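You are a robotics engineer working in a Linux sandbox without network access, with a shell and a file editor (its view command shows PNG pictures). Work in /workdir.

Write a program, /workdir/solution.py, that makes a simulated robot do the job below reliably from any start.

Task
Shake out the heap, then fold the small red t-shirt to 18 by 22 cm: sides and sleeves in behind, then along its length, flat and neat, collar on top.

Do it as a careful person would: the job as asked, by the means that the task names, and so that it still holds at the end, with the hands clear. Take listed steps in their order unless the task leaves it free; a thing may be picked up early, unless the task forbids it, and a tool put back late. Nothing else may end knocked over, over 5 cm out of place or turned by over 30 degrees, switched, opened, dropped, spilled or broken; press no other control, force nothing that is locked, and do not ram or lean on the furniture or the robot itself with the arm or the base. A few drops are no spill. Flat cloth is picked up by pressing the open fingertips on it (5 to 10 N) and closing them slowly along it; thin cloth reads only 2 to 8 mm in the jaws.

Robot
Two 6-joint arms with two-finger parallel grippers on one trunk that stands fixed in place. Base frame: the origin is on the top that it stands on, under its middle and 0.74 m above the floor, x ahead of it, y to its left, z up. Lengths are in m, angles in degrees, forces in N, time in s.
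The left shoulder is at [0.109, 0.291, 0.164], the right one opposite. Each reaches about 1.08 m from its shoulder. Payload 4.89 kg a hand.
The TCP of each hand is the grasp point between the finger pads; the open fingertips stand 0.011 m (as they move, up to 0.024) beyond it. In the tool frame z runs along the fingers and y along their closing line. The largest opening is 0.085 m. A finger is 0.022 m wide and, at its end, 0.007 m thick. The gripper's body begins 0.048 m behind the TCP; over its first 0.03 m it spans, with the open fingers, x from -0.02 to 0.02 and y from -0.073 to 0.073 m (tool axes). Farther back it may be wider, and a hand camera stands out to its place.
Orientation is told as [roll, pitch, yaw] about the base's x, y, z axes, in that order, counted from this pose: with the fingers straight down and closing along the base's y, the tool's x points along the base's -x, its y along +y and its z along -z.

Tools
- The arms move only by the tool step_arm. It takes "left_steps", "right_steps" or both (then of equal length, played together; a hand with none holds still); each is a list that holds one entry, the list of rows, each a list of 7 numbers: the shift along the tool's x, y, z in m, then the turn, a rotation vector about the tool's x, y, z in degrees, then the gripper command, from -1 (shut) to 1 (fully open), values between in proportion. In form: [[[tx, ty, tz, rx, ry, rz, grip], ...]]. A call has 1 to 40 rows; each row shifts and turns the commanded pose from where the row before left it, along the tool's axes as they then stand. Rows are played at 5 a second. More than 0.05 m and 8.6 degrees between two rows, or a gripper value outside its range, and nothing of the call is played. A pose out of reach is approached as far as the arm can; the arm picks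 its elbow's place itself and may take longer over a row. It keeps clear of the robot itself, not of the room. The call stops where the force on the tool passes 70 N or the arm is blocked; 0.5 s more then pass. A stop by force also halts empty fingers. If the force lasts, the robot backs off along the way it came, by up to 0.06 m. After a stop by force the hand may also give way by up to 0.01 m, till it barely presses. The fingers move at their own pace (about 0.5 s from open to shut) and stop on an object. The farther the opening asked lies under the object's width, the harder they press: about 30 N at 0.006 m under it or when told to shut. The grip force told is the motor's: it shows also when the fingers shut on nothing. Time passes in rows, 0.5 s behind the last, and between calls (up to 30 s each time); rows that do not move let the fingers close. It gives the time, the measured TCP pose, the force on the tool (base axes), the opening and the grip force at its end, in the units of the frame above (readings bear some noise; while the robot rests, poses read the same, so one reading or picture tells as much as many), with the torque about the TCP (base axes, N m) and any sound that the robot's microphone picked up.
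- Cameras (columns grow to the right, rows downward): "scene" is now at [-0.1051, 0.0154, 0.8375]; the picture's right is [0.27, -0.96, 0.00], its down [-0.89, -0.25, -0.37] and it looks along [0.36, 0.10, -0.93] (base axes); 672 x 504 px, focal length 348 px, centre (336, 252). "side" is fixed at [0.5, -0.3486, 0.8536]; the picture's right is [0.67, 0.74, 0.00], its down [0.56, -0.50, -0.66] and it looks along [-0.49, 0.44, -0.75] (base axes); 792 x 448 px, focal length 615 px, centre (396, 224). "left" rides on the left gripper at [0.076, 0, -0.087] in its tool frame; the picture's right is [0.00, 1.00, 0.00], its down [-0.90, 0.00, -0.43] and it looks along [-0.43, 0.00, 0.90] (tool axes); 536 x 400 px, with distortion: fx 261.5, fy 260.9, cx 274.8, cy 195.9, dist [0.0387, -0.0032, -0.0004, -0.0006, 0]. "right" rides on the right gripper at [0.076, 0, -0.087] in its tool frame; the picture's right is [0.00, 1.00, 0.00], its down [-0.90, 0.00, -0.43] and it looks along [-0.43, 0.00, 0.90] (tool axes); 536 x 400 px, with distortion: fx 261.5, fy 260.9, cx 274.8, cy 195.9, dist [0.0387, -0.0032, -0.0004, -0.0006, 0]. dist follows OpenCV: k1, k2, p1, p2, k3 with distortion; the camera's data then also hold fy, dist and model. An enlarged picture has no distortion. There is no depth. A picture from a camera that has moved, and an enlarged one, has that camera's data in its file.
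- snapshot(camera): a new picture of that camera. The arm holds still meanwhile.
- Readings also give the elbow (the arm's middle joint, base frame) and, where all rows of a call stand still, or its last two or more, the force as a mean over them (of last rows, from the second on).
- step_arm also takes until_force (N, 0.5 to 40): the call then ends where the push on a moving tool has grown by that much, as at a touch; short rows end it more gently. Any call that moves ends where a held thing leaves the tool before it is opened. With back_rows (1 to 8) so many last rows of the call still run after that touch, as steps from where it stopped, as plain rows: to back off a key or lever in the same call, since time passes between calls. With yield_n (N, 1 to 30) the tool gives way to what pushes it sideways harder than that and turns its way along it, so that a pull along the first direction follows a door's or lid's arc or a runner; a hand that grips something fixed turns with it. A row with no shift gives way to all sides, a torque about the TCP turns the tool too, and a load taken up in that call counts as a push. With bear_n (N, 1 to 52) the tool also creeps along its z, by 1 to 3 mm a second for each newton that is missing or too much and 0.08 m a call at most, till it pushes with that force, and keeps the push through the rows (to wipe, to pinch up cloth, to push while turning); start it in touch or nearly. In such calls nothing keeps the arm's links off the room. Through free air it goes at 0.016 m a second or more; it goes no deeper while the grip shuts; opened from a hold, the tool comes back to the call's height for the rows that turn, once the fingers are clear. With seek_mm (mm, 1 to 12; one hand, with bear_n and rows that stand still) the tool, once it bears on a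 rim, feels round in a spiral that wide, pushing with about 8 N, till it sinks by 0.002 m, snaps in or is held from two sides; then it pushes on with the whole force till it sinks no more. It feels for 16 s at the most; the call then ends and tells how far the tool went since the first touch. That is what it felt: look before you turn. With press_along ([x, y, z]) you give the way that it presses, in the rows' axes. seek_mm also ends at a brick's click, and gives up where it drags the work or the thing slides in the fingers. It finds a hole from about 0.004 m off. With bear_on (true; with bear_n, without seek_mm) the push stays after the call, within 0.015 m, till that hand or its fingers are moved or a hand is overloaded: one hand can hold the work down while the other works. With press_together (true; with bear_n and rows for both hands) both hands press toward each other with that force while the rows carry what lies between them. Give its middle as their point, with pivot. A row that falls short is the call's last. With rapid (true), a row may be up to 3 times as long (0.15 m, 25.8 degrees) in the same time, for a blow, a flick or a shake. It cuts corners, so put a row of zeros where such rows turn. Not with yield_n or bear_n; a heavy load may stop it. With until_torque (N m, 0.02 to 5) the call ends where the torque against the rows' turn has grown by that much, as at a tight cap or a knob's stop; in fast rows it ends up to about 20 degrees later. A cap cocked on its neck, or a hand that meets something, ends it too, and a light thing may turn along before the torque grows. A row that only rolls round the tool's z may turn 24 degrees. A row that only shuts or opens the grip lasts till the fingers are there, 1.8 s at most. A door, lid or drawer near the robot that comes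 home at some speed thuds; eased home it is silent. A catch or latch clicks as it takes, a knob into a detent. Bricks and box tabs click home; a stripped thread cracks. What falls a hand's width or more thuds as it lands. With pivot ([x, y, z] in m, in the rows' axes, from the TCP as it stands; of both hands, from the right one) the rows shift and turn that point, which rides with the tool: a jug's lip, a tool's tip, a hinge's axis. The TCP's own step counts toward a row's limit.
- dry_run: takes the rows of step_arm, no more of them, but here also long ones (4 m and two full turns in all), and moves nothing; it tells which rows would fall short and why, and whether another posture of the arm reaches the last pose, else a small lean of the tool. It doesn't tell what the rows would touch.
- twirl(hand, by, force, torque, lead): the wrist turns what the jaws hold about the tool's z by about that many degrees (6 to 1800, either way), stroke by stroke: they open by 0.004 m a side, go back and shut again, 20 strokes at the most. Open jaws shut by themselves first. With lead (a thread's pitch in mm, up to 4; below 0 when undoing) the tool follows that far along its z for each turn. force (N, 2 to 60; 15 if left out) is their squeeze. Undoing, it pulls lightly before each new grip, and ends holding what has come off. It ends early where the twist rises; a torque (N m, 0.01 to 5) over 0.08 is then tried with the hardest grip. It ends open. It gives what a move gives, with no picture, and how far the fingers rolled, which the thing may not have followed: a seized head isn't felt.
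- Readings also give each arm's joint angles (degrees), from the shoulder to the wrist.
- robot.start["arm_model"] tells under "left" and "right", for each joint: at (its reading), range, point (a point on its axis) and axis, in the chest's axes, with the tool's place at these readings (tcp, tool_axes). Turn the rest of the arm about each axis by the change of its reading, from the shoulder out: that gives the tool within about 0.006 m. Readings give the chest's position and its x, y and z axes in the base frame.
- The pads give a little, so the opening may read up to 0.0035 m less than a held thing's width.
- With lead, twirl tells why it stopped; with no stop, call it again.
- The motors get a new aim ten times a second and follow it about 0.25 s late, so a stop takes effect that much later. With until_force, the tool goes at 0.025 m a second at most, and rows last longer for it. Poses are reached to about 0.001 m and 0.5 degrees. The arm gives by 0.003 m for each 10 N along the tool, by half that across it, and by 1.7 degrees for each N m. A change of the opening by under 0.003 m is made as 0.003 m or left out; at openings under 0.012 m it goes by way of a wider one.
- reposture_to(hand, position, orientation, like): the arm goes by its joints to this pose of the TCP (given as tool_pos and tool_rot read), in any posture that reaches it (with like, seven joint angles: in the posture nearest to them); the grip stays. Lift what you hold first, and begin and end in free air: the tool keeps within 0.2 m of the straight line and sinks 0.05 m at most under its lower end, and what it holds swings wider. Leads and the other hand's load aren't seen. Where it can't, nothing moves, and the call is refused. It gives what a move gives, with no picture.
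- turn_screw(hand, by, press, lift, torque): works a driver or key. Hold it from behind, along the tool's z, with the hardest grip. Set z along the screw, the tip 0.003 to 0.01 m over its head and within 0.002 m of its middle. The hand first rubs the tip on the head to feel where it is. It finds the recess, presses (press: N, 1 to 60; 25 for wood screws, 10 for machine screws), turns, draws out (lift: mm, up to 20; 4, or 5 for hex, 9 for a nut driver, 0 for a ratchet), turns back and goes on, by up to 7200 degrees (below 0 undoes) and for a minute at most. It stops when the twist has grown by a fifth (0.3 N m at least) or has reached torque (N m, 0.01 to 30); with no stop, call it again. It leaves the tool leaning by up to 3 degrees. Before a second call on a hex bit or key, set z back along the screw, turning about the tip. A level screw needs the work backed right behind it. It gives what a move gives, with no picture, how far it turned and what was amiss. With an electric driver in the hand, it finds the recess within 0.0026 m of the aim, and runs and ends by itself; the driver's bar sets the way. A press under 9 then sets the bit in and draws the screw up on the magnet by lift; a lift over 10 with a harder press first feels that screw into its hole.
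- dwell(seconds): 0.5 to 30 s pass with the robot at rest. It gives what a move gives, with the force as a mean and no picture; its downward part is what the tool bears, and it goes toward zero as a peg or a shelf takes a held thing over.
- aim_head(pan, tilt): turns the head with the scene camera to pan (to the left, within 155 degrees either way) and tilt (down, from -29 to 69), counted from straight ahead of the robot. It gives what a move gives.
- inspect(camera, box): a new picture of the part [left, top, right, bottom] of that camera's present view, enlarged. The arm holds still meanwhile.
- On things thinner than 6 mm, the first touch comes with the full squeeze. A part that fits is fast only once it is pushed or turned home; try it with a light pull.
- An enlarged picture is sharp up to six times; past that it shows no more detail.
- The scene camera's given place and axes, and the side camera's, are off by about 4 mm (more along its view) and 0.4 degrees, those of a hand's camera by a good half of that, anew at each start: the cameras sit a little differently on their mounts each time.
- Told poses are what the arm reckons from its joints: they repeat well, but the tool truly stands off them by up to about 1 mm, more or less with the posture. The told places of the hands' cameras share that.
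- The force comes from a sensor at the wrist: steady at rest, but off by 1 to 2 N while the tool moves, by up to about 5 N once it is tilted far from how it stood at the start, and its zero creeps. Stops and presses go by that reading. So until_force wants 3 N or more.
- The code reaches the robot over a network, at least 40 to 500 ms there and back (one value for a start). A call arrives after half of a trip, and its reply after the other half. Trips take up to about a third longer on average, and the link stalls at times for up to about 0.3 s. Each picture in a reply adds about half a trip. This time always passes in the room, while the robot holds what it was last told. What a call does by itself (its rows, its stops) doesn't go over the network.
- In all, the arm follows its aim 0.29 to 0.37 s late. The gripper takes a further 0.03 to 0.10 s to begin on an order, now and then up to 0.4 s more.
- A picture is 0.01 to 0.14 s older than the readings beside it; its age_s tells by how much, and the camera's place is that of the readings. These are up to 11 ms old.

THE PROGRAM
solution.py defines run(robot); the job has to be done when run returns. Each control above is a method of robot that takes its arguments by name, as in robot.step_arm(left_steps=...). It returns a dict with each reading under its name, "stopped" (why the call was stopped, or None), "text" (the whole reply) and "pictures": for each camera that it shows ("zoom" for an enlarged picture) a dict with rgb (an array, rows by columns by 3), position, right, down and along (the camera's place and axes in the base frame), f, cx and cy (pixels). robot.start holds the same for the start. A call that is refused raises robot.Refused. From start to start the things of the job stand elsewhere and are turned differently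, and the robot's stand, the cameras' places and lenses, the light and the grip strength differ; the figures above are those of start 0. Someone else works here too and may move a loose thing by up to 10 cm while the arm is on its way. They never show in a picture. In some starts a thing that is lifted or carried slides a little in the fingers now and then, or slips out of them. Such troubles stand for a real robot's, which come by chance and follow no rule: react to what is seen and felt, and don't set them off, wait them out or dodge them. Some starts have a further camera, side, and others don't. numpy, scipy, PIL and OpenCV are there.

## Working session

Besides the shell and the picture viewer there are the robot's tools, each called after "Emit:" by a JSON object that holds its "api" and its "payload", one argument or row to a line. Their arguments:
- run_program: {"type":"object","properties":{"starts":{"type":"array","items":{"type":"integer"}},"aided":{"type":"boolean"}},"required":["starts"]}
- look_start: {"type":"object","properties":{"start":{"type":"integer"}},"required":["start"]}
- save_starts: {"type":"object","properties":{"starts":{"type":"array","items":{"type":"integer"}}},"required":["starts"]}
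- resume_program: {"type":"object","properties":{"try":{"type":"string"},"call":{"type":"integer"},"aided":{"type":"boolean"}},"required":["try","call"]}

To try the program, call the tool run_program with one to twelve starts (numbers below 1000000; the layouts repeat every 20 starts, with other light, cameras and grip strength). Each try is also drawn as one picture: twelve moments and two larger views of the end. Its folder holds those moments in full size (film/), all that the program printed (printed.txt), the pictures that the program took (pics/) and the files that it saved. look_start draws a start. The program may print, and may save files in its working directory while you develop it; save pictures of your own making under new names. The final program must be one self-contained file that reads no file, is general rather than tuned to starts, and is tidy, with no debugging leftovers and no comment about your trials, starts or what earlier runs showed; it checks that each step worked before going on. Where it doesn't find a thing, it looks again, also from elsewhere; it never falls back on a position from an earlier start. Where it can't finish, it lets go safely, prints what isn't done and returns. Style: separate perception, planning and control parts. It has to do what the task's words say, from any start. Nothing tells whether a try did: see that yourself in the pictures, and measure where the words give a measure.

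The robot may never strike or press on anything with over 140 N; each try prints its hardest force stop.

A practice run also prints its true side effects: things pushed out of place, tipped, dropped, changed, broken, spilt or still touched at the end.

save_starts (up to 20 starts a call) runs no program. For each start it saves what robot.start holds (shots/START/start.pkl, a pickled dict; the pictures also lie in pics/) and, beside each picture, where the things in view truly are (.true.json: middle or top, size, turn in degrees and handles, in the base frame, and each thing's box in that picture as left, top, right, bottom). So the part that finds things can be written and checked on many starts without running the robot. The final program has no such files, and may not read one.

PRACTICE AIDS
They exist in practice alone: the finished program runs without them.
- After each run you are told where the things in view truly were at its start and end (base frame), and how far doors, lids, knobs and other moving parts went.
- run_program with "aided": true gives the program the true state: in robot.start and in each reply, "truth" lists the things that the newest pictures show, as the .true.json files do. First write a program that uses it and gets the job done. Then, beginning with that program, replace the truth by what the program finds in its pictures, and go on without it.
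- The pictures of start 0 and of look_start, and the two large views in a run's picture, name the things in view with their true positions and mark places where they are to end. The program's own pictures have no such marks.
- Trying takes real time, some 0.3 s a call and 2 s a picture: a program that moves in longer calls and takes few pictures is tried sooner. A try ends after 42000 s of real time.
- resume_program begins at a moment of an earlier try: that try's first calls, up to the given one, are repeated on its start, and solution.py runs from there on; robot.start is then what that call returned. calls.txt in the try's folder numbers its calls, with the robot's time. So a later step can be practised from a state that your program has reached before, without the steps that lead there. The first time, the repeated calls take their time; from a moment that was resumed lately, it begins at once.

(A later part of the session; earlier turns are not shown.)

```bash
cd /workdir; cat src/p2a.py; cat dev/base.py; cat dev/mock0.py
```

```text
# --------------------------------------------------------------------------
# Planning: the arms' shape and clear paths
# --------------------------------------------------------------------------

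SHOULDERS = np.array([[0.06, 0.42, 0.164], [0.06, -0.42, 0.164]])
UPPER_ARM, FOREARM, WRIST_OFFSET, WRIST_LINK, HAND_LENGTH = 0.425, 0.392, 0.134, 0.1, 0.242
FINGERTIP = 0.0247
TOOL_DOWN = np.diag([-1.0, 1.0, -1.0])
LINKS = ("base", "shoulder", "upper arm", "elbow", "forearm", "wrist 1", "wrist 2",
         "hand", "camera", "jaws", "fingers")
RADII = np.array([0.06, 0.06, 0.05, 0.058, 0.04, 0.04, 0.04, 0.04, 0.022, 0.025, 0.013])
ELBOW_BULGE = 0.072
MAST = (np.array([[0.0, 0.0, 0.0], [0.0, 0.0, 0.08], [0.0, 0.0, 0.08]]),
        np.array([[0.0, 0.0, 0.06], [0.06, 0.0, 0.08], [-0.13, 0.0, 0.85]]),
        np.array([0.055, 0.032, 0.035]))


def tool_axes(states):
    """Rotation matrices of the tool for hand states of any leading shape."""
    flat = states.reshape(-1, 6)
    lean = Rotation.from_rotvec(np.stack([-flat[:, 4], flat[:, 3], np.zeros(len(flat))], -1))
    turn = Rotation.from_rotvec(flat[:, 5:] * UP)
    return ((lean * turn).as_matrix() @ TOOL_DOWN).reshape(states.shape[:-1] + (3, 3))


def hand_state(tcp, axes, near_yaw):
    back = -axes[:, 2]
    lean = unit(back[:2]) * math.acos(min(1.0, back[2]))
    upright = Rotation.from_rotvec([lean[1], -lean[0], 0]).as_matrix() @ axes
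    yaw = near_yaw + wrap(heading(-upright[:, 0]) - near_yaw)
    return np.r_[tcp + FINGERTIP * axes[:, 2], lean, yaw]


def arm_shapes(states):
    """Link capsules (starts, ends) and joint slack for states shaped (..., 2, 6), elbows up."""
    side = np.array([1.0, -1.0])
    axes = tool_axes(states)
    x, y, z = axes[..., 0], axes[..., 1], axes[..., 2]
    tcp = states[..., :3] - FINGERTIP * z
    wrist = tcp - HAND_LENGTH * z
    away = wrist - SHOULDERS
    radius = np.hypot(away[..., 0], away[..., 1])
    swing = (np.arctan2(away[..., 1], away[..., 0])
             + side * np.arcsin(np.minimum(WRIST_OFFSET / radius, 0.99)))
    forward = np.stack([np.cos(swing), np.sin(swing), np.zeros_like(swing)], -1)
    rightward = np.cross(forward, UP)
    inward = side[:, None] * rightward
    link = np.cross(rightward, z)
    bend = np.linalg.norm(link, axis=-1)
    link = unit(link)
    knuckle = wrist - WRIST_LINK * link
    out, rise = ((knuckle - SHOULDERS) * forward).sum(-1), knuckle[..., 2] - SHOULDERS[:, 2]
    reach = np.hypot(out, rise)
    cosine = (UPPER_ARM ** 2 + reach ** 2 - FOREARM ** 2) / (2 * UPPER_ARM * reach)
    lift = (np.arctan2(out, rise) - np.arccos(np.clip(cosine, -1, 1)))[..., None]
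    elbow = SHOULDERS + UPPER_ARM * (np.sin(lift) * forward + np.cos(lift) * UP)
    fore = knuckle - 0.127 * inward
    roll = states[..., 5] - swing
    roll = roll + wrap(np.arctan2(-(y * link).sum(-1), -(x * link).sum(-1)) - roll)
    shoulder = np.broadcast_to(SHOULDERS, elbow.shape)
    ends = [(shoulder - 0.16 * UP, shoulder + 0.02 * UP),
            (shoulder + 0.038 * inward, shoulder + 0.158 * inward),
            (shoulder + 0.138 * inward, elbow + 0.138 * inward),
            (elbow + 0.007 * inward, elbow + 0.147 * inward),
            (elbow + 0.007 * inward, fore),
            (fore - 0.02 * inward, fore + 0.12 * inward),
            (knuckle - 0.01 * link, knuckle + 0.11 * link),
            (wrist - 0.02 * z, tcp - 0.09 * z),
            (tcp + 0.03 * x - 0.11 * z, tcp + 0.076 * x - 0.095 * z),
            (tcp - 0.04 * y - 0.06 * z, tcp + 0.04 * y - 0.06 * z),
            (tcp - 0.06 * z, tcp + 0.01 * z)]
    slack = np.stack([radius - 0.2, reach - 0.15, 0.785 - reach, 0.2 * (bend - 0.5),
                      0.1 * (2.85 - np.abs(roll))], -1)
    return np.stack([a for a, _ in ends], -2), np.stack([b for _, b in ends], -2), slack


def robot_capsules(states):
    starts, ends, _ = arm_shapes(states)
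    return [*zip(*MAST), *(capsule for arm in (0, 1) for capsule in zip(starts[arm], ends[arm], RADII))]


def capsule_gaps(first, second):
    """Gaps between each capsule of one set (starts, ends, radii) and each of another."""
    p, q = first[0][..., :, None, :], second[0][..., None, :, :]
    d, e = first[1][..., :, None, :] - p, second[1][..., None, :, :] - q
    r = p - q
    dd, ee, de, dr, er = (np.einsum("...i,...i", u, v) for u, v in ((d, d), (e, e), (d, e), (d, r), (e, r)))
    s = np.clip((de * er - dr * ee) / np.maximum(dd * ee - de * de, 1e-12), 0, 1)
    t = np.clip((de * s + er) / ee, 0, 1)
    s = np.clip((de * t - dr) / dd, 0, 1)
    between = r + d * s[..., None] - e * t[..., None]
    return np.sqrt(np.einsum("...i,...i", between, between)) - first[2][:, None] - second[2]


def clearances(states, room):
    """For states shaped (n, 2, 6), every spare distance (n, m); all are positive in a safe pose."""
    starts, ends, slack = arm_shapes(states)

    def links(first, last=None, arm=slice(None)):
        part = slice(LINKS.index(first), last and LINKS.index(last) + 1)
        return starts[:, arm, part], ends[:, arm, part], RADII[part]

    tips = np.stack([starts, ends], -1)[:, :, 1:]
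    bulge = np.where(np.array(LINKS) == "elbow", ELBOW_BULGE, RADII + 0.008)[1:, None]
    low_starts, low_ends, low_radii = links("hand")
    low = np.stack([low_starts, low_ends], 2)
    parts = [slack,
             capsule_gaps(links("base", "upper arm"), links("wrist 1")).min(-2) - 0.05,
             capsule_gaps(links("upper arm"), MAST).min(-1) - 0.025,
             capsule_gaps(links("shoulder", arm=0), links("shoulder", arm=1)).min(-1) - 0.025,
             room.far - 0.008 - tips[..., 0, :] - bulge,
             tips[..., 1, :] - bulge - room.right - 0.004,
             room.thing_gap(low) - low_radii - 0.012,
             low[..., :-1, 2] - low_radii[:-1] - 0.012]
    return np.concatenate([part.reshape(len(states), -1) for part in parts], 1)


def relax(path, give, room):
    """Bend a path (n, 2, 6) smoothly, each figure by about its give (0: fixed), till it is clear."""
    count = len(path)
    give = np.broadcast_to(give, path.shape).reshape(count, 12)
    loose = np.flatnonzero(give.ravel() > 0)
    scale = give.max(0)
    columns = np.flatnonzero(scale > 0)
    steps = np.diff(np.eye(count), axis=0)
    smooth = np.kron(25 * steps.T @ steps, np.diag(1 / np.where(scale > 0, scale, 1) ** 2))
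    spring = smooth[np.ix_(loose, loose)] + np.diag(1 / give.ravel()[loose] ** 2)
    nudges = 1e-3 * np.eye(12)[columns].reshape(-1, 1, 2, 6)
    change = np.zeros(path.size)
    for _ in range(25):
        bent = path + change.reshape(path.shape)
        lack = np.minimum(clearances(bent, room) - 0.004, 0)
        if lack.min() > -0.004:
            return bent
        tight = np.flatnonzero(lack.min(1) < 0)
        nudged = clearances((bent[tight] + nudges).reshape(-1, 2, 6), room).reshape(len(columns), len(tight), -1)
        slopes = (nudged - 0.004 - lack[tight]) * (lack[tight] < 0) / 1e-3
        stiffness, push = np.zeros((path.size, path.size)), np.zeros(path.size)
        for k, sample in enumerate(tight):
            at = 12 * sample + columns
            stiffness[np.ix_(at, at)] = slopes[:, k] @ slopes[:, k].T / 0.001 ** 2
            push[at] = -slopes[:, k] @ (lack[sample] - 0.002) / 0.001 ** 2
        step = np.linalg.solve(stiffness[np.ix_(loose, loose)] + 1.5 * spring, push[loose] - 0.2 * spring @ change[loose])
        change[loose] += step / max(1.0, 3 * np.abs(step / give.ravel()[loose]).max())
    raise Setback("no clear path for the arms")


def join(waypoints, step, turn=math.radians(7.5)):
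    """A path through waypoints (k, 2, 6) whose rows shift and turn no more than asked."""
    path = [waypoints[0]]
    for start, end in zip(waypoints, waypoints[1:]):
        change = end - start
        rows = max(np.linalg.norm(change[:, :3], axis=1).max() / step,
                   np.linalg.norm(change[:, 3:], axis=1).max() / turn, 1)
        path.extend(np.linspace(start, end, math.ceil(rows - 1e-6) + 1)[1:])

import math, time, pickle
import numpy as np
import cv2
from scipy.spatial.transform import Rotation as Rot

R_DOWN = np.diag([-1.0, 1.0, -1.0])
HANDS = ("left", "right")


def rot(roll=0.0, pitch=0.0, yaw=0.0):
    return Rot.from_euler("xyz", [roll, pitch, yaw], degrees=True).as_matrix() @ R_DOWN


class Arms:
    def __init__(self, robot):
        self.robot = robot
        self.last = robot.start
        self.grip = {h: (1.0 if robot.start[h + "_grip_width"] > 0.04 else -1.0) for h in HANDS}

    def pos(self, h):
        return np.array(self.last[h + "_tool_pos"], float)

    def rot(self, h):
        return rot(*self.last[h + "_tool_rot"])

    def force(self, h):
        return np.array(self.last[h + "_contact_force"], float)

    def width(self, h):
        return self.last[h + "_grip_width"]

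    def rows(self, h, poses):
        p, R = self.pos(h), self.rot(h)
        out = []
        for q, S, g in poses:
            out.append([*map(float, R.T @ (q - p)), *map(float, Rot.from_matrix(R.T @ S).as_rotvec(degrees=True)), float(g)])
            p, R = q, S
        return out

    def play(self, paths, **kw):
        n = len(next(iter(paths.values())))
        for i in range(0, n, 40):
            args = {h + "_steps": [self.rows(h, P[i:i + 40])] for h, P in paths.items()}
            t = time.time()
            self.last = self.robot.step_arm(**args, **kw)
            for h, P in paths.items():
                self.grip[h] = P[i:i + 40][-1][2]
            print("step", min(n - i, 40), "rows", kw, "real %.1f" % (time.time() - t), "clock", self.last["clock"], "stopped", self.last["stopped"], list(self.last.get("pictures", {})))
            for h in paths:
                print("   ", h, self.last[h + "_tool_pos"], self.last[h + "_tool_rot"], "F", self.last[h + "_contact_force"], "w", self.last[h + "_grip_width"], self.last[h + "_grip_force"], self.last[h + "_joint angles"])
            if self.last["stopped"]:
                print(self.last["text"])
                break
        return self.last

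    def path(self, goals, step=0.045, turn=8.0):
        """goals: {hand: [(pos, R, grip), ...]} with lists of equal length."""
        cur = {h: (self.pos(h), self.rot(h), self.grip[h]) for h in goals}
        out = {h: [] for h in goals}
        for k in range(len(next(iter(goals.values())))):
            tgt, n = {}, 1
            for h in goals:
                p, R, g = goals[h][k]
                p = cur[h][0] if p is None else np.array(p, float)
                R = cur[h][1] if R is None else R
                g = cur[h][2] if g is None else g
                rv = Rot.from_matrix(cur[h][1].T @ R).as_rotvec()
                tgt[h] = (p, R, g, rv)
                n = max(n, math.ceil(np.linalg.norm(p - cur[h][0]) / step), math.ceil(np.degrees(np.linalg.norm(rv)) / turn))
            for h in goals:
                p, R, g, rv = tgt[h]
                for i in range(1, n + 1):
                    out[h].append((cur[h][0] + (p - cur[h][0]) * i / n, cur[h][1] @ Rot.from_rotvec(rv * i / n).as_matrix(), g))
                cur[h] = (p, R, g)
        return out

    def move(self, step=0.045, turn=8.0, opts=None, **goals):
        return self.play(self.path(goals, step, turn), **(opts or {}))

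    def close(self, hands, n=6, to=-1.0, **kw):
        return self.play({h: [(self.pos(h), self.rot(h), self.grip[h] + (to - self.grip[h]) * (i + 1) / n) for i in range(n)] for h in hands}, **kw)


def project(cam, P):
    d = np.asarray(P, float) - cam["position"]
    z = d @ cam["along"]
    return np.stack([cam["cx"] + cam["f"] * (d @ cam["right"]) / z, cam["cy"] + cam["f"] * (d @ cam["down"]) / z], -1)


def zoom_on(robot, cam, name, pts):
    uv = project(cam, pts)
    H, W = cam["rgb"].shape[:2]
    box = [int(max(0, uv[:, 0].min())), int(max(0, uv[:, 1].min())), int(min(W, uv[:, 0].max())), int(min(H, uv[:, 1].max()))]
    t = time.time()
    r = robot.inspect(camera=name, box=box)
    z = r["pictures"]["zoom"]
    print("inspect", name, box, z["rgb"].shape, z["f"], z["cx"], z["cy"], "real %.1f" % (time.time() - t), r.get("truth", "")) 
    return z
import sys, pickle, json, copy, runpy, numpy as np
from scipy.spatial.transform import Rotation as Rot
sys.path.insert(0,'/workdir/dev')
import kin
RD=np.diag([-1.,1,-1])
class Mock:
    class Refused(Exception): pass
    def __init__(s,i):
        s.start=pickle.load(open(f'/workdir/shots/{i}/start.pkl','rb'))
        s.start['truth']=json.load(open(f'/workdir/shots/{i}/pics/000_scene.true.json'))['things']
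        s.st={k:v for k,v in s.start.items() if k not in('pictures','arm_model')}
        s.n=0; s.worst=[1,1,0,0]
    def reply(s):
        s.n+=1
        r=copy.deepcopy(s.st); r['pictures']={}; return r
    def aim_head(s,pan,tilt): return s.reply()
    def dwell(s,seconds): s.st['clock']+=seconds; return s.reply()
    def snapshot(s,camera): return dict(stopped=None,text='',truth=s.st['truth'],pictures={camera:s.start['pictures'][camera]})
    def inspect(s,camera,box): return dict(stopped=None,text='',truth=s.st['truth'],pictures={'zoom':s.start['pictures'][camera]})
    def step_arm(s,left_steps=None,right_steps=None,rapid=False,**kw):
        st={h:x[0] for h,x in (('left',left_steps),('right',right_steps)) if x}
        assert len({len(x) for x in st.values()})==1
        n=len(next(iter(st.values()))); assert 1<=n<=40
        P={h:(np.array(s.st[h+'_tool_pos']),Rot.from_euler('xyz',s.st[h+'_tool_rot'],degrees=True).as_matrix()@RD) for h in('left','right')}
        k=3 if rapid else 1; w=[1,1,0,0]
        for i in range(n):
            for h,x in st.items():
                r=x[i]; json.dumps(r)
                assert np.linalg.norm(r[:3])<=0.05*k and np.linalg.norm(r[3:6])<=8.6*k and -1<=r[6]<=1,(h,i,r)
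                p,R=P[h]; P[h]=(p+R@r[:3],R@Rot.from_rotvec(r[3:6],degrees=True).as_matrix()); s.st[h+'_grip_width']=(r[6]+1)/2*0.085
            C={h:kin.posture(h,*P[h]) for h in P}
            if any(c is None for c in C.values()): print('!! unreachable',i,{h:P[h][0] for h in P}); continue
            e=[kin.extent(c[0]) for c in C.values()]
            w=[min(w[0],*[kin.selfgap(c[0])[0] for c in C.values()]),min(w[1],kin.pairgap(C['left'][0],C['right'][0])[0]),max(w[2],e[0][0],e[1][0]),min(w[3],e[1][1])]
        if w[0]<0.035 or w[1]<0.02 or w[2]>0.625 or w[3]<-0.53: print('!! tight',np.round(w,3),{h:P[h][0].round(3) for h in P})
        for h,(p,R) in P.items():
            s.st[h+'_tool_pos']=p.round(4).tolist(); s.st[h+'_tool_rot']=Rot.from_matrix(R@RD).as_euler('xyz',degrees=True).round(1).tolist()
        s.st['clock']=round(s.st['clock']+n*0.2+0.8,1)
        return s.reply()
if __name__=='__main__':
    for i in map(int,sys.argv[1:]):
        m=Mock(i); runpy.run_path('/workdir/solution.py')['run'](m); print('== mock',i,'clock',m.st['clock'])
```

```bash
cd /workdir; cat solution.py | sed -n '95,400p'; cat dev/common.py dev/quiet.py dev/sheet.py dev/t_room.py dev/util.py; cat runs/006_start1/log.txt | head -120
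```

```text
    r = robot.inspect(camera=name, box=box)
    z = r["pictures"]["zoom"]
    print("inspect", name, box, z["rgb"].shape, z["f"], z["cx"], z["cy"], "real %.1f" % (time.time() - t), r.get("truth", "")) 
    return z

import builtins
def print(*a, **k):
    with open("log.txt", "a") as f:
        builtins.print(*a, **k, file=f)

IDS = {(0.539, 0.4574, 0.3305): 0, (0.5064, 0.3688, 0.3645): 1, (0.5185, 0.3588, 0.3179): 2, (0.5197, 0.3051, 0.3383): 3, (0.4682, 0.3083, 0.3246): 4, (0.4673, 0.3103, 0.3704): 5, (0.4527, 0.3315, 0.3112): 6, (0.4733, 0.4235, 0.3513): 7, (0.5337, 0.4353, 0.3402): 8, (0.4661, 0.3892, 0.2649): 9, (0.6255, 0.4323, 0.291): 10, (0.6132, 0.4833, 0.3233): 11, (0.5192, 0.3907, 0.3418): 12, (0.5506, 0.4234, 0.3537): 13, (0.5179, 0.2162, 0.2771): 14, (0.567, 0.4535, 0.286): 15, (0.546, 0.5118, 0.3631): 16, (0.5106, 0.341, 0.3666): 17, (0.6139, 0.4712, 0.2849): 18, (0.4882, 0.2764, 0.2892): 19}

def tip(w):
    return 0.011 + math.sqrt(0.0571 ** 2 - (w / 2 - 0.005) ** 2) - 0.043

def g_of(w):
    return 2 * w / 0.085 - 1

def truth(r):
    for t in r.get("truth", []):
        if "shirt" in t["name"]:
            print("TRUTH", {k: v for k, v in t.items() if k not in ("name", "box")})
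            return t

def snap(robot, name):
    r = robot.snapshot(camera=name)
    return r["pictures"][name], truth(r)

def pinch(A, pts, mode, w=0.04, above=0.1):
    A.move(**{h: [([*p, above], R, g_of(w)), ([*p, tip(w) + 0.01], R, g_of(w))] for h, (p, R) in pts.items()})
    if mode == 0:
        A.move(**{h: [([*p, tip(w) + 0.001], R, g_of(w))] for h, (p, R) in pts.items()}, step=0.005)
        A.close(list(pts), n=1)
    elif mode == 1:
        A.move(**{h: [([*p, tip(w) + 0.001], R, g_of(w))] for h, (p, R) in pts.items()}, step=0.005)
        A.play({h: [(A.pos(h) + [0, 0, tip(w * (1 - i / 5)) - tip(w)], A.rot(h), g_of(w * (1 - i / 5))) for i in range(1, 6)] for h in pts})
    else:
        A.move(**{h: [([*p, tip(w) + 0.001], R, g_of(w))] for h, (p, R) in pts.items()}, step=0.005)
        A.close(list(pts), n=4, bear_n=6)

def stretch(A, most):
    u = A.pos("left") - A.pos("right")
    d = np.linalg.norm(u)
    u /= d
    k = (most - d) / 2
    A.move(left=[(A.pos("left") + k * u, None, -1)], right=[(A.pos("right") - k * u, None, -1)], step=0.005, opts=dict(until_force=3))
    print("SPAN", np.linalg.norm(A.pos("left") - A.pos("right")))

def shake(A, kind, slack=0.008):
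    u = A.pos("left") - A.pos("right")
    u /= np.linalg.norm(u)
    n = np.cross(u, [0, 0, 1])
    if kind == 0:
        offs = [(0, 0.0), (0, 0.05), (0, 0.05), (0, -0.05), (0, -0.05), (0, 0.05), (0, 0.05), (0, -0.05), (0, -0.05), (0, 0)]
    else:
        offs = [(0, 0.0), (0.05, 0), (0.05, 0), (-0.05, 0), (-0.05, 0), (0.05, 0), (0.05, 0), (-0.05, 0), (-0.05, 0), (0, 0)]
    A.play({h: [(A.pos(h) - sg * slack * u + a * n + [0, 0, b], A.rot(h), -1) for a, b in offs] for h, sg in (("left", 1), ("right", -1))}, rapid=True)

def look(robot, A):
    A.move(left=[(A.pos("left") + [0, 0, 0.08], None, 0), ([0.42, 0.42, 0.3], rot(), 0)], right=[(A.pos("right") + [0, 0, 0.08], None, 0), ([0.5, -0.28, 0.3], rot(), 0)])
    cam, T = snap(robot, "scene")
    zoom_on(robot, cam, "scene", [[0.07, 0.36, 0], [0.07, -0.24, 0], [0.62, 0.36, 0], [0.62, -0.24, 0]])
    return cam, T

def run(robot):
    A = Arms(robot)
    i = IDS[tuple(robot.start["left_tool_pos"])]
    mode, hemdir, lay2, kind = {1: (0, 0, 0, 0), 2: (0, 1, 0, 1), 3: (1, 0, 0, 1), 4: (1, 1, 0, 0), 5: (2, 0, 1, 0), 7: (2, 1, 1, 1),
                                9: (1, 2, 0, 1), 10: (1, 2, 1, 0), 11: (0, 2, 2, 1), 12: (2, 2, 2, 0), 15: (1, 0, 2, 1), 17: (1, 1, 1, 1)}[i]
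    print("variant", i, mode, hemdir, lay2, kind, time.time())
    T = truth(robot.start)
    c = np.array(T["centre"][:2])
    s = 1 if T["neck"][0] > c[0] else -1
    robot.aim_head(pan=0, tilt=55)
    p1 = c + s * np.array([0.050, -0.098])
    p2 = c + s * np.array([-0.058, 0.090])
    pr, pl = (p1, p2) if s > 0 else (p2, p1)
    pinch(A, {"left": (pl, rot(yaw=-60)), "right": (pr, rot(yaw=-60))}, mode, above=0.14)
    yc, xh = 0.07, 0.36
    both = (("left", 1), ("right", -1))
    A.move(left=[([*pl, 0.08], None, -1), ([xh, yc + 0.18, 0.42], rot(), -1)], right=[([*pr, 0.08], None, -1), ([xh, yc - 0.18, 0.42], rot(), -1)])
    stretch(A, 0.5)
    snap(robot, "scene")
    shake(A, kind)
    snap(robot, "scene")
    d = (A.pos("left")[1] - A.pos("right")[1]) / 2
    A.move(**{h: [([0.27, yc + 0.02 + sg * d, 0.36], None, -1), ([0.27, yc + 0.02 + sg * d, 0.30], None, -1), ([0.52, yc + 0.02 + sg * d, 0.035], None, -1)] for h, sg in both})
    A.close(HANDS, n=1, to=0)
    cam, T = look(robot, A)
    oc = np.array(T["own_corners"])[:, :2]
    a, b = (oc[0], oc[1]) if oc[0][1] > oc[1][1] else (oc[1], oc[0])
    u = (a - b) / np.linalg.norm(a - b)
    v = np.array([u[1], -u[0]])
    y0 = math.degrees(math.atan2(v[1], v[0]))
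    yl, yr = {0: (0, 0), 1: (-90, 90), 2: (-45, 45)}[hemdir]
    inset = {0: (0.018, 0.012), 1: (0.012, 0.018), 2: (0.012, 0.012)}[hemdir]
    pl, pr = a - inset[0] * u + inset[1] * v, b + inset[0] * u + inset[1] * v
    pinch(A, {"left": (pl, rot(yaw=y0 + yl)), "right": (pr, rot(yaw=y0 + yr))}, mode, above=0.06)
    A.move(left=[([pl[0] + 0.02, pl[1], 0.06], None, -1), ([0.38, yc + 0.125, 0.54], rot(yaw=yl), -1)], right=[([pr[0] + 0.02, pr[1], 0.06], None, -1), ([0.38, yc - 0.125, 0.54], rot(yaw=yr), -1)])
    stretch(A, 0.33)
    shake(A, kind, 0.004)
    cam, T = snap(robot, "scene")
    zoom_on(robot, cam, "scene", [[0.38, yc + 0.25, 0.05], [0.38, yc - 0.25, 0.05], [0.38, yc + 0.25, 0.3], [0.38, yc - 0.25, 0.3]])
    d = (A.pos("left")[1] - A.pos("right")[1]) / 2
    def bar(x, y, z, yaw):
        e = np.array([-math.sin(math.radians(yaw)), math.cos(math.radians(yaw)), 0])
        return {"left": (np.array([x, y, z]) + d * e, rot(yaw=yaw + yl), -1), "right": (np.array([x, y, z]) - d * e, rot(yaw=yaw + yr), -1)}
    if lay2 == 0:
        W = [bar(0.37, 0.1, 0.52, -22), bar(0.36, 0.14, 0.52, -45), bar(0.36, 0.2, 0.5, -67), bar(0.36, 0.27, 0.46, -90), bar(0.36, 0.25, 0.40, -90), bar(0.36, -0.12, 0.035, -90)]
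    elif lay2 == 1:
        W = [bar(0.56, 0.04, 0.5, 0), bar(0.56, 0.04, 0.42, 0), bar(0.16, 0.04, 0.035, 0)]
    else:
        W = [bar(0.17, yc+0.04, 0.5, 0), bar(0.17, yc+0.04, 0.42, 0), bar(0.56, yc+0.04, 0.035, 0)]
    A.move(**{h: [w[h] for w in W] for h in HANDS})
    snap(robot, "scene")
    A.close(HANDS, n=1, to=0)
    look(robot, A)
    print("end", time.time())

def tip(w):
    return 0.011 + math.sqrt(0.0571 ** 2 - (w / 2 - 0.005) ** 2) - 0.043

def g_of(w):
    return 2 * w / 0.085 - 1

def truth(r):
    for t in r.get("truth", []):
        if "shirt" in t["name"]:
            print("TRUTH", {k: v for k, v in t.items() if k not in ("name", "box")})
            return t

def snap(robot, name):
    r = robot.snapshot(camera=name)
    return r["pictures"][name], truth(r)

import builtins
def print(*a, **k):
    with open("log.txt", "a") as f:
        builtins.print(*a, **k, file=f)
import sys,glob; sys.path.insert(0,'/workdir/dev')
from util import *
# sheet.py run starts(comma) kind indices(comma) cols w h
run,starts,kind,idx=sys.argv[1:5]; cols,w,h=map(int,sys.argv[5:8])
ims=[]
for s in starts.split(','):
    fs=sorted(glob.glob(f'/workdir/runs/{run}_start{s}/pics/*{kind}.png'))
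    for i in (range(len(fs)) if idx=='all' else map(int,idx.split(','))):
        if -len(fs)<=i<len(fs):
            im=cv2.imread(fs[i])
            if len(sys.argv)>8:
                l,t,r,b=map(int,sys.argv[8].split(',')); im=im[t:b,l:r].copy()
            cv2.putText(im,f'{s}:{fs[i].split("/")[-1][:3]}',(5,25),0,im.shape[1]/700,(0,255,0),2); ims.append(im)
        else: ims.append(np.zeros((h,w,3),np.uint8))
cv2.imwrite('/workdir/dev/v.jpg',grid(ims,cols,(w,h)),[1,88])
import sys,pickle,time; sys.path.insert(0,'/workdir/dev')
from S import *; import util
ims=[]
for i in range(20):
    s=pickle.load(open(f'/workdir/shots/{i}/start.pkl','rb'))
    st=np.array([hand_state(np.array(s[h+'_tool_pos']),Rotation.from_euler('xyz',s[h+'_tool_rot'],degrees=True).as_matrix()@TOOL_DOWN,0) for h in HANDS])
    p=s['pictures']['scene']; t=time.time()
    R=Room(p,robot_capsules(st)); t=time.time()-t
    c=clearances(st[None],R)
    print(i,np.round([R.near,R.far,R.right,R.left],3),'%.2f'%t,c.min().round(3),c.argmin(),c.shape)
    im=R.grid.draw(p)[:,:,::-1].copy(); im[R.things]=(255,0,255); seen=R.grid.seen(p,robot_shadow(p,robot_capsules(st))); im[~seen]//=2
    im[is_red(R.grid.draw(p))]=(0,255,0)
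    ims.append(im[::-1,::-1][50:310,30:370])
cv2.imwrite('/workdir/dev/v.jpg',util.grid(ims,5))
import json, cv2, numpy as np
def load(path):
    c=json.load(open(path+'.json'))
    c={k:(np.array(v) if isinstance(v,list) else v) for k,v in c.items()}
    c['rgb']=cv2.imread(path+'.png')[:,:,::-1].copy()
    return c
def project(cam,P):
    d=np.asarray(P,float)-cam['position']; z=d@cam['along']
    x=(d@cam['right'])/z; y=(d@cam['down'])/z
    if 'dist' in cam:
        k1,k2,p1,p2,k3=cam['dist']; r2=x*x+y*y; s=1+k1*r2+k2*r2*r2+k3*r2**3
        x,y=x*s+2*p1*x*y+p2*(r2+2*x*x), y*s+p1*(r2+2*y*y)+2*p2*x*y
    return np.stack([cam['cx']+cam['f']*x,cam['cy']+cam.get('fy',cam['f'])*y],-1)
def top(cam,x0,x1,y0,y1,res=0.001,z=0):
    xs=np.arange(x1,x0,-res); ys=np.arange(y1,y0,-res)
    X,Y=np.meshgrid(xs,ys,indexing='ij')
    uv=project(cam,np.stack([X,Y,np.full_like(X,z)],-1)).astype(np.float32)
    return cv2.remap(cam['rgb'][:,:,::-1].copy(),uv[...,0],uv[...,1],cv2.INTER_LINEAR)
def grid(ims,cols,size=None):
    size=size or (ims[0].shape[1],ims[0].shape[0])
    out=[]
    for i in ims:
        s=min(size[0]/i.shape[1],size[1]/i.shape[0])
        j=cv2.resize(i,None,fx=s,fy=s,interpolation=cv2.INTER_AREA)
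        k=np.zeros((size[1],size[0],3),np.uint8); k[:j.shape[0],:j.shape[1]]=j[:size[1],:size[0]]
        out.append(k)
    while len(out)%cols: out.append(np.zeros_like(out[0]))
    return np.vstack([np.hstack(out[i:i+cols]) for i in range(0,len(out),cols)])
variant 1 0 0 0 0 1798452128.0383167
TRUTH {'centre': [0.232, 0.052, 0.032], 'corners': [[0.303, -0.048, 0.004], [0.333, 0.0, 0.004], [0.185, 0.169, 0.008], [0.134, 0.096, 0.002]], 'top_z': 0.111, 'own_corners': [[0.311, 0.056, 0.001], [0.239, 0.047, 0.001], [0.183, 0.15, 0.001], [0.287, -0.025, 0.001]], 'lies_open': 0.2, 'neck': [0.148, 0.074, 0.005]}
step 14 rows {} real 17.8 clock 5.0 stopped None []
    left [0.1812, 0.1505, 0.0336] [0.0, 0.0, -59.9] F [0.1, -0.2, 0.9] w 0.0406 0.0 [38.8, -11.2, 0.0, 152.3, 141.0, 90.0, -21.1]
    right [0.2904, -0.038, 0.033] [-0.2, 0.1, -60.2] F [-0.2, -0.3, 0.0] w 0.0402 0.0 [41.4, 11.0, 0.0, 130.3, 141.1, 89.9, 101.6]
step 2 rows {} real 29.6 clock 6.2 stopped None []
    left [0.1829, 0.1495, 0.0249] [-0.1, 0.0, -59.9] F [0.0, 1.0, 4.9] w 0.0406 0.4 [38.7, -8.9, 0.0, 152.8, 143.9, 89.9, -21.2]
    right [0.2894, -0.038, 0.0241] [0.3, -0.2, -59.7] F [-0.2, -0.1, 1.0] w 0.0402 0.1 [41.7, 12.1, 0.0, 131.1, 143.4, 90.3, 101.3]
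step 1 rows {} real 48.9 clock 7.4 stopped None []
    left [0.183, 0.1487, 0.0266] [-0.2, -0.2, -59.9] F [-2.4, -0.7, 10.9] w 0.0039 38.8 [38.6, -9.2, 0.0, 152.7, 143.6, 89.7, -21.3]
    right [0.2894, -0.0378, 0.0256] [0.4, -0.1, -59.7] F [-0.2, 0.2, 4.2] w 0.0031 38.5 [41.6, 11.9, 0.0, 131.1, 143.3, 90.2, 101.3]
step 11 rows {} real 97.2 clock 10.4 stopped None []
    left [0.3599, 0.2491, 0.4178] [0.0, 0.2, -0.3] F [-0.3, -0.3, -0.3] w 0.0039 38.6 [6.8, -22.0, 0.0, 96.9, 74.6, 90.0, 6.6]
    right [0.3612, -0.1101, 0.4187] [-0.1, 0.2, -0.2] F [0.0, 0.4, -0.7] w 0.0031 38.7 [27.7, -9.8, 0.0, 88.3, 78.3, 90.0, 27.9]
step 15 rows {'until_force': 3} real 81.8 clock 13.6 stopped stopped in row 12 (left hand): the force on the tool changed by as much as was asked; the commanded pose now lies on the row's line, as far along as the tool got []
    left [0.3599, 0.2955, 0.4171] [0.3, 0.2, -0.1] F [-0.6, -3.0, 0.0] w 0.0039 39.0 [-1.6, -24.9, 0.0, 98.6, 73.5, 90.3, -1.6]
    right [0.3612, -0.1562, 0.4185] [-0.1, 0.2, -0.3] F [0.6, 2.5, -0.5] w 0.0031 39.3 [21.6, -14.2, 0.0, 91.7, 77.2, 90.0, 22.0]
clock: 13.6
left_tool_pos: [0.3599, 0.2955, 0.4171]
left_tool_rot: [0.3, 0.2, -0.1]
left_contact_force: [-0.6, -3.0, 0.0]
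left_moment: [0.02, -0.02, -0.1]
left_grip_width: 0.0039
left_grip_force: 39.0
left_joint angles: [-1.6, -24.9, 0.0, 98.6, 73.5, 90.3, -1.6]
left_elbow: [-0.1191, 0.4079, 0.5489]
right_tool_pos: [0.3612, -0.1562, 0.4185]
right_tool_rot: [-0.1, 0.2, -0.3]
right_contact_force: [0.6, 2.5, -0.5]
right_moment: [0.09, 0.02, -0.11]
right_grip_width: 0.0031
right_grip_force: 39.3
right_joint angles: [21.6, -14.2, 0.0, 91.7, 77.2, 90.0, 22.0]
right_elbow: [-0.04, -0.452, 0.5761]
left joints allow a turn about the tool's z of: [170.0, -170.0]
right joints allow a turn about the tool's z of: [150.0, -190.0]
chest position: [-0.0002, -0.0, 0.1639]
chest axes: [[1.0, 0.0, 0.0], [0.0, 1.0, 0.0], [0.0, 0.0, 1.0]]
head pan, tilt: [0.0, 55.0]
stopped in row 12 (left hand): the force on the tool changed by as much as was asked; the commanded pose now lies on the row's line, as far along as the tool got
SPAN 0.45170404027416006
TRUTH {'centre': [0.367, 0.074, 0.319], 'corners': [[0.373, -0.156, 0.406], [0.386, 0.295, 0.397], [0.343, 0.297, 0.4], [0.33, -0.153, 0.403]], 'top_z': 0.413, 'own_corners': [[0.357, -0.062, 0.126], [0.384, 0.233, 0.134], [0.36, 0.296, 0.399], [0.347, -0.156, 0.404]], 'lies_open': 0.15, 'neck': [0.364, 0.077, 0.326]}
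step 10 rows {'rapid': True} real 116.4 clock 16.6 stopped None []
    left [0.3598, 0.2872, 0.4184] [0.4, -0.1, -0.2] F [-0.5, -0.9, -0.4] w 0.0039 39.3 [0.1, -24.6, 0.0, 98.3, 73.8, 90.4, -0.1]
    right [0.3604, -0.1482, 0.4187] [-0.1, 0.2, -0.3] F [-0.1, 1.2, -0.7] w 0.0031 38.5 [22.9, -13.6, 0.0, 91.2, 77.4, 90.0, 23.1]
TRUTH {'centre': [0.365, 0.074, 0.312], 'corners': [[0.373, -0.148, 0.406], [0.387, 0.288, 0.399], [0.344, 0.289, 0.401], [0.329, -0.147, 0.402]], 'top_z': 0.413, 'own_corners': [[0.353, -0.062, 0.115], [0.385, 0.236, 0.127], [0.361, 0.288, 0.4], [0.347, -0.148, 0.404]], 'lies_open': 0.15, 'neck': [0.355, 0.077, 0.316]}
step 14 rows {} real 66.9 clock 18.5 stopped stopped in row 5 (right hand): the arm was blocked; the commanded pose is now the measured one []
    left [0.2731, 0.3067, 0.3562] [0.4, -0.2, -0.2] F [-0.2, -1.0, 0.3] w 0.0039 38.4 [-5.2, -40.3, 0.0, 114.1, 74.0, 90.4, -5.4]
    right [0.2761, -0.129, 0.3569] [-0.3, 0.0, -0.6] F [0.1, 1.4, -0.5] w 0.0031 38.6 [31.8, -21.0, 0.0, 105.4, 84.2, 90.2, 32.5]
clock: 18.5
left_tool_pos: [0.2731, 0.3067, 0.3562]
left_tool_rot: [0.4, -0.2, -0.2]
left_contact_force: [-0.2, -1.0, 0.3]
left_moment: [-0.04, 0.0, -0.1]
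left_grip_width: 0.0039
left_grip_force: 38.4
left_joint angles: [-5.2, -40.3, 0.0, 114.1, 74.0, 90.4, -5.4]
left_elbow: [-0.2139, 0.388, 0.488]
right_tool_pos: [0.2761, -0.129, 0.3569]
right_tool_rot: [-0.3, 0.0, -0.6]
right_contact_force: [0.1, 1.4, -0.5]
right_moment: [0.02, -0.01, -0.08]
right_grip_width: 0.0031
right_grip_force: 38.6
right_joint angles: [31.8, -21.0, 0.0, 105.4, 84.2, 90.2, 32.5]
right_elbow: [-0.073, -0.4941, 0.561]
left joints allow a turn about the tool's z of: [170.0, -180.0]
right joints allow a turn about the tool's z of: [140.0, -200.0]
the right forearm leant on something, up to 66 N
chest position: [-0.0003, -0.0, 0.1639]
chest axes: [[1.0, 0.0001, 0.0002], [-0.0001, 1.0, -0.0002], [-0.0002, 0.0002, 1.0]]
head pan, tilt: [0.0, 55.0]
stops so far: 1
stopped in row 5 (right hand): the arm was blocked; the commanded pose is now the measured one
step 1 rows {} real 49.9 clock 19.7 stopped None []
    left [0.2735, 0.3066, 0.3562] [0.4, -0.5, -0.2] F [-0.6, 0.4, 0.9] w 0.0429 0.0 [-5.3, -40.6, 0.0, 114.2, 74.2, 90.3, -5.5]
    right [0.2762, -0.1292, 0.3568] [-0.3, 0.0, -0.7] F [-0.3, -0.2, -0.1] w 0.0433 0.0 [31.8, -21.0, 0.0, 105.4, 84.2, 90.2, 32.5]
step 9 rows {} real 25.1 clock 22.3 stopped None []
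    left [0.4198, 0.4202, 0.2991] [-0.2, 0.1, -0.2] F [-0.2, -0.4, -0.1] w 0.0429 0.0 [-22.0, -21.7, 0.0, 114.3, 92.4, 89.8, -22.2]
    right [0.4999, -0.2797, 0.2997] [0.1, 0.1, -0.1] F [0.1, 0.0, -0.4] w 0.0433 0.0 [0.7, -6.4, 0.0, 102.9, 96.4, 89.9, 0.8]
TRUTH {'centre': [0.292, 0.123, 0.02], 'corners': [[0.288, -0.103, 0.006], [0.301, -0.103, 0.003], [0.327, 0.322, 0.001], [0.255, 0.366, 0.012]], 'top_z': 0.06, 'own_corners': [[0.289, -0.031, 0.002], [0.313, 0.233, 0.002], [0.257, 0.351, 0.007], [0.3, -0.087, 0.009]], 'lies_open': 0.27, 'neck': [0.254, 0.125, 0.013]}
inspect scene [207, 228, 421, 380] (504, 672, 3) 881.8 405.1 88.7 real 1.5 [{'name': 'small red t-shirt', 'centre': [0.292, 0.123, 0.02], 'corners': [[0.288, -0.103, 0.006], [0.301, -0.103, 0.003], [0.327, 0.322, 0.001], [0.255, 0.366, 0.012]], 'top_z': 0.06, 'own_corners': [[0.289, -0.031, 0.002], [0.313, 0.233, 0.002], [0.257, 0.351, 0.007], [0.3, -0.087, 0.009]], 'lies_open': 0.27, 'neck': [0.254, 0.125, 0.013]}, {'name': 'ironing basket', 'centre': [0.472, -0.413, 0.045], 'size': [0.304, 0.234, 0.09], 'yaw': 2.0, 'tilt': 0, 'foot_top_z': [0.0, 0.09]}, {'name': 'welcome sign', 'centre': [0.617, -0.114, 0.025], 'size': [0.3, 0.036, 0.05], 'yaw': -90.0, 'tilt': 0, 'foot_top_z': [0.0, 0.05]}]
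step 11 rows {} real 32.9 clock 26.0 stopped None []
    left [0.3233, 0.2129, 0.0338] [-0.1, 0.2, -5.0] F [0.2, -0.3, 3.1] w 0.0402 0.2 [14.5, -4.1, 0.0, 146.8, 142.5, 89.9, 9.5]
    right [0.3022, -0.014, 0.0345] [0.0, -0.1, -4.9] F [0.1, -0.5, 5.2] w 0.0406 0.8 [42.7, 13.8, 0.0, 126.3, 140.1, 90.1, 47.6]
step 3 rows {} real 86.6 clock 27.4 stopped None []
    left [0.324, 0.214, 0.0294] [-0.3, 0.2, -5.0] F [-2.4, 0.5, 20.0] w 0.0413 4.3 [14.1, -3.2, 0.0, 147.1, 143.7, 89.7, 9.1]
    right [0.3034, -0.0124, 0.0286] [0.7, -0.1, -5.4] F [0.3, 3.6, 16.6] w 0.0425 4.7 [42.6, 14.6, 0.0, 126.7, 141.9, 89.6, 47.9]
step 1 rows {} real 477.4 clock 33.2 stopped None []
    left [0.3265, 0.2138, 0.0312] [0.1, -0.4, -5.3] F [2.1, 0.3, 22.5] w 0.0035 17.1 [14.4, -3.3, 0.0, 147.0, 144.0, 90.1, 9.2]
    right [0.3044, -0.0136, 0.0304] [0.8, -0.4, -5.4] F [3.3, 0.7, 20.3] w 0.0039 38.4 [42.4, 14.3, 0.0, 126.8, 141.9, 89.7, 47.8]
step 12 rows {} real 138.5 clock 36.4 stopped None []
    left [0.3799, 0.1948, 0.5321] [-0.1, 0.1, 0.1] F [0.2, -3.2, 0.1] w 0.0031 16.1 [15.0, -10.1, 0.0, 70.8, 60.6, 89.9, 15.1]
    right [0.3816, -0.0492, 0.532] [-0.6, 0.7, -0.1] F [-0.1, 3.0, -0.6] w 0.0039 38.9 [33.3, 4.3, 0.0, 57.0, 60.5, 90.1, 33.4]
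step 9 rows {'until_force': 3} real 44.7 clock 37.7 stopped stopped in row 3 (left hand): the force on the tool changed by as much as was asked; the commanded pose now lies on the row's line, as far along as the tool got []
    left [0.3798, 0.1995, 0.532] [-0.5, 0.3, 0.2] F [-0.2, -4.3, 0.0] w 0.0027 39.2 [14.1, -10.5, 0.0, 71.1, 60.5, 89.4, 14.3]
    right [0.3817, -0.0527, 0.5325] [-0.1, 0.8, -0.2] F [-0.3, 4.3, -0.5] w 0.0039 38.8 [32.7, 3.8, 0.0, 57.6, 60.6, 89.7, 32.9]
clock: 37.7
left_tool_pos: [0.3798, 0.1995, 0.532]
left_tool_rot: [-0.5, 0.3, 0.2]
left_contact_force: [-0.2, -4.3, 0.0]
left_moment: [-0.14, -0.06, 0.05]
left_grip_width: 0.0027
left_grip_force: 39.2
left_joint angles: [14.1, -10.5, 0.0, 71.1, 60.5, 89.4, 14.3]
left_elbow: [-0.0168, 0.4319, 0.5819]
right_tool_pos: [0.3817, -0.0527, 0.5325]
right_tool_rot: [-0.1, 0.8, -0.2]
right_contact_force: [-0.3, 4.3, -0.5]
right_moment: [0.2, -0.02, -0.06]
right_grip_width: 0.0039
right_grip_force: 38.8
right_joint angles: [32.7, 3.8, 0.0, 57.6, 60.6, 89.7, 32.9]
right_elbow: [0.08, -0.399, 0.5878]
left joints allow a turn about the tool's z of: [190.0, -160.0]
right joints allow a turn about the tool's z of: [140.0, -200.0]
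chest position: [-0.0002, -0.0, 0.1639]
chest axes: [[1.0, 0.0, 0.0], [0.0, 1.0, 0.0], [0.0, 0.0, 1.0]]
head pan, tilt: [0.0, 55.0]
stops so far: 1
```

View /workdir/runs/006_start1/film.png

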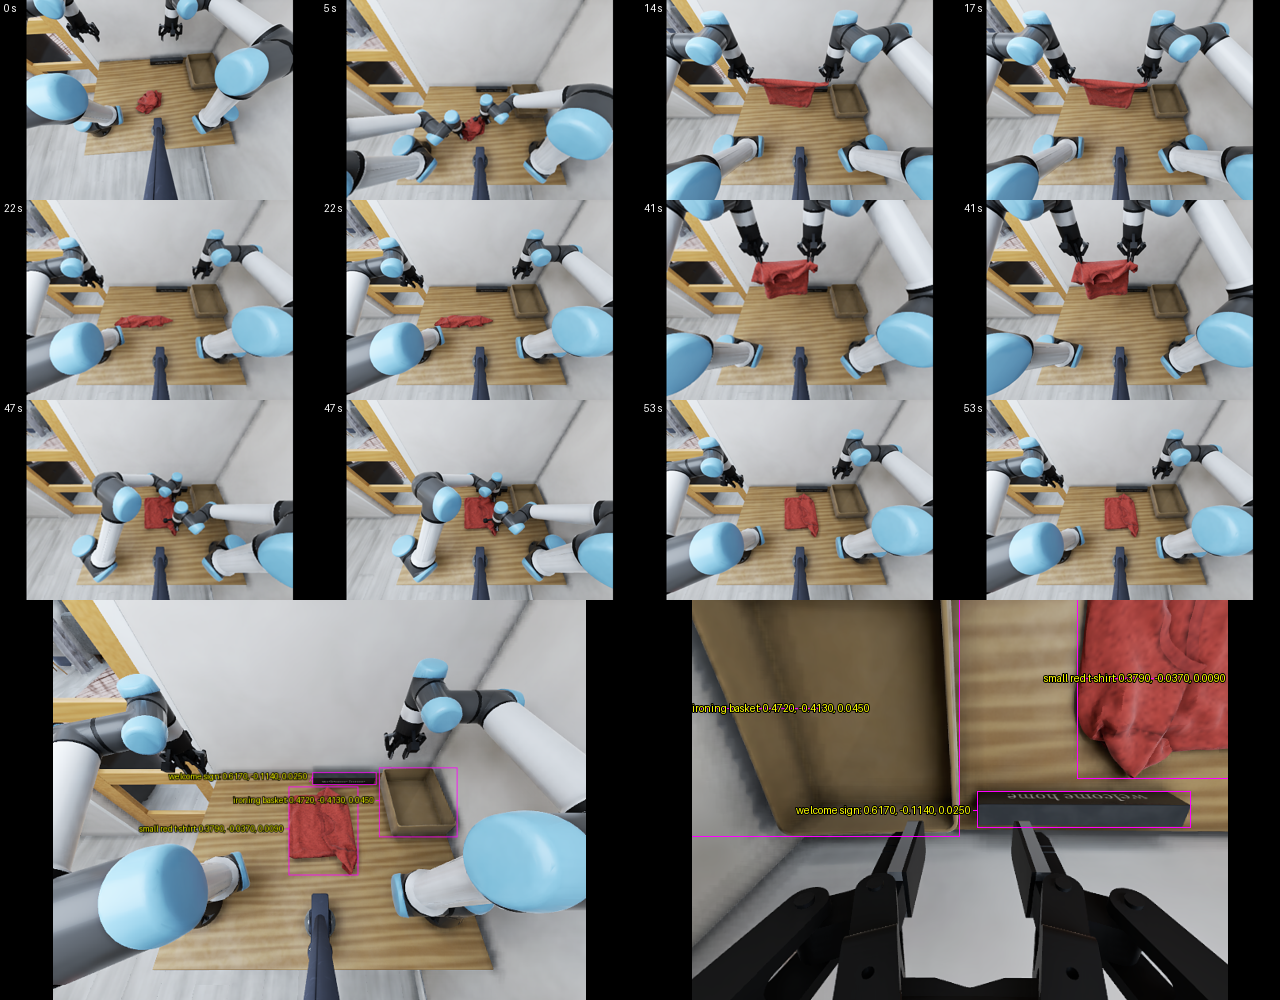

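```bash
cd /workdir; python3 dev/sheet.py 006 1,11 zoom all 3 560 420; ls runs/006_start1/pics runs/005_start0/pics runs/004_start1/pics; cat runs/006_start1/printed.txt | tail -30
```

```text
runs/004_start1/pics:
000_left.json
000_left.png
000_right.json
000_right.png
000_scene.json
000_scene.png
000_side.json
000_side.png
009_scene.json
009_scene.png

runs/005_start0/pics:
000_left.json
000_left.png
000_right.json
000_right.png
000_scene.json
000_scene.png
000_side.json
000_side.png
002_scene.json
002_scene.png
004_scene.json
004_scene.png
006_scene.json
006_scene.png
008_scene.json
008_scene.png

runs/006_start1/pics:
000_left.json
000_left.png
000_right.json
000_right.png
000_scene.json
000_scene.png
000_side.json
000_side.png
009_scene.json
009_scene.png
011_scene.json
011_scene.png
016_scene.json
016_scene.png
017_zoom.json
017_zoom.png
026_scene.json
026_scene.png
027_zoom.json
027_zoom.png
030_scene.json
030_scene.png
034_scene.json
034_scene.png
035_zoom.json
035_zoom.png
```

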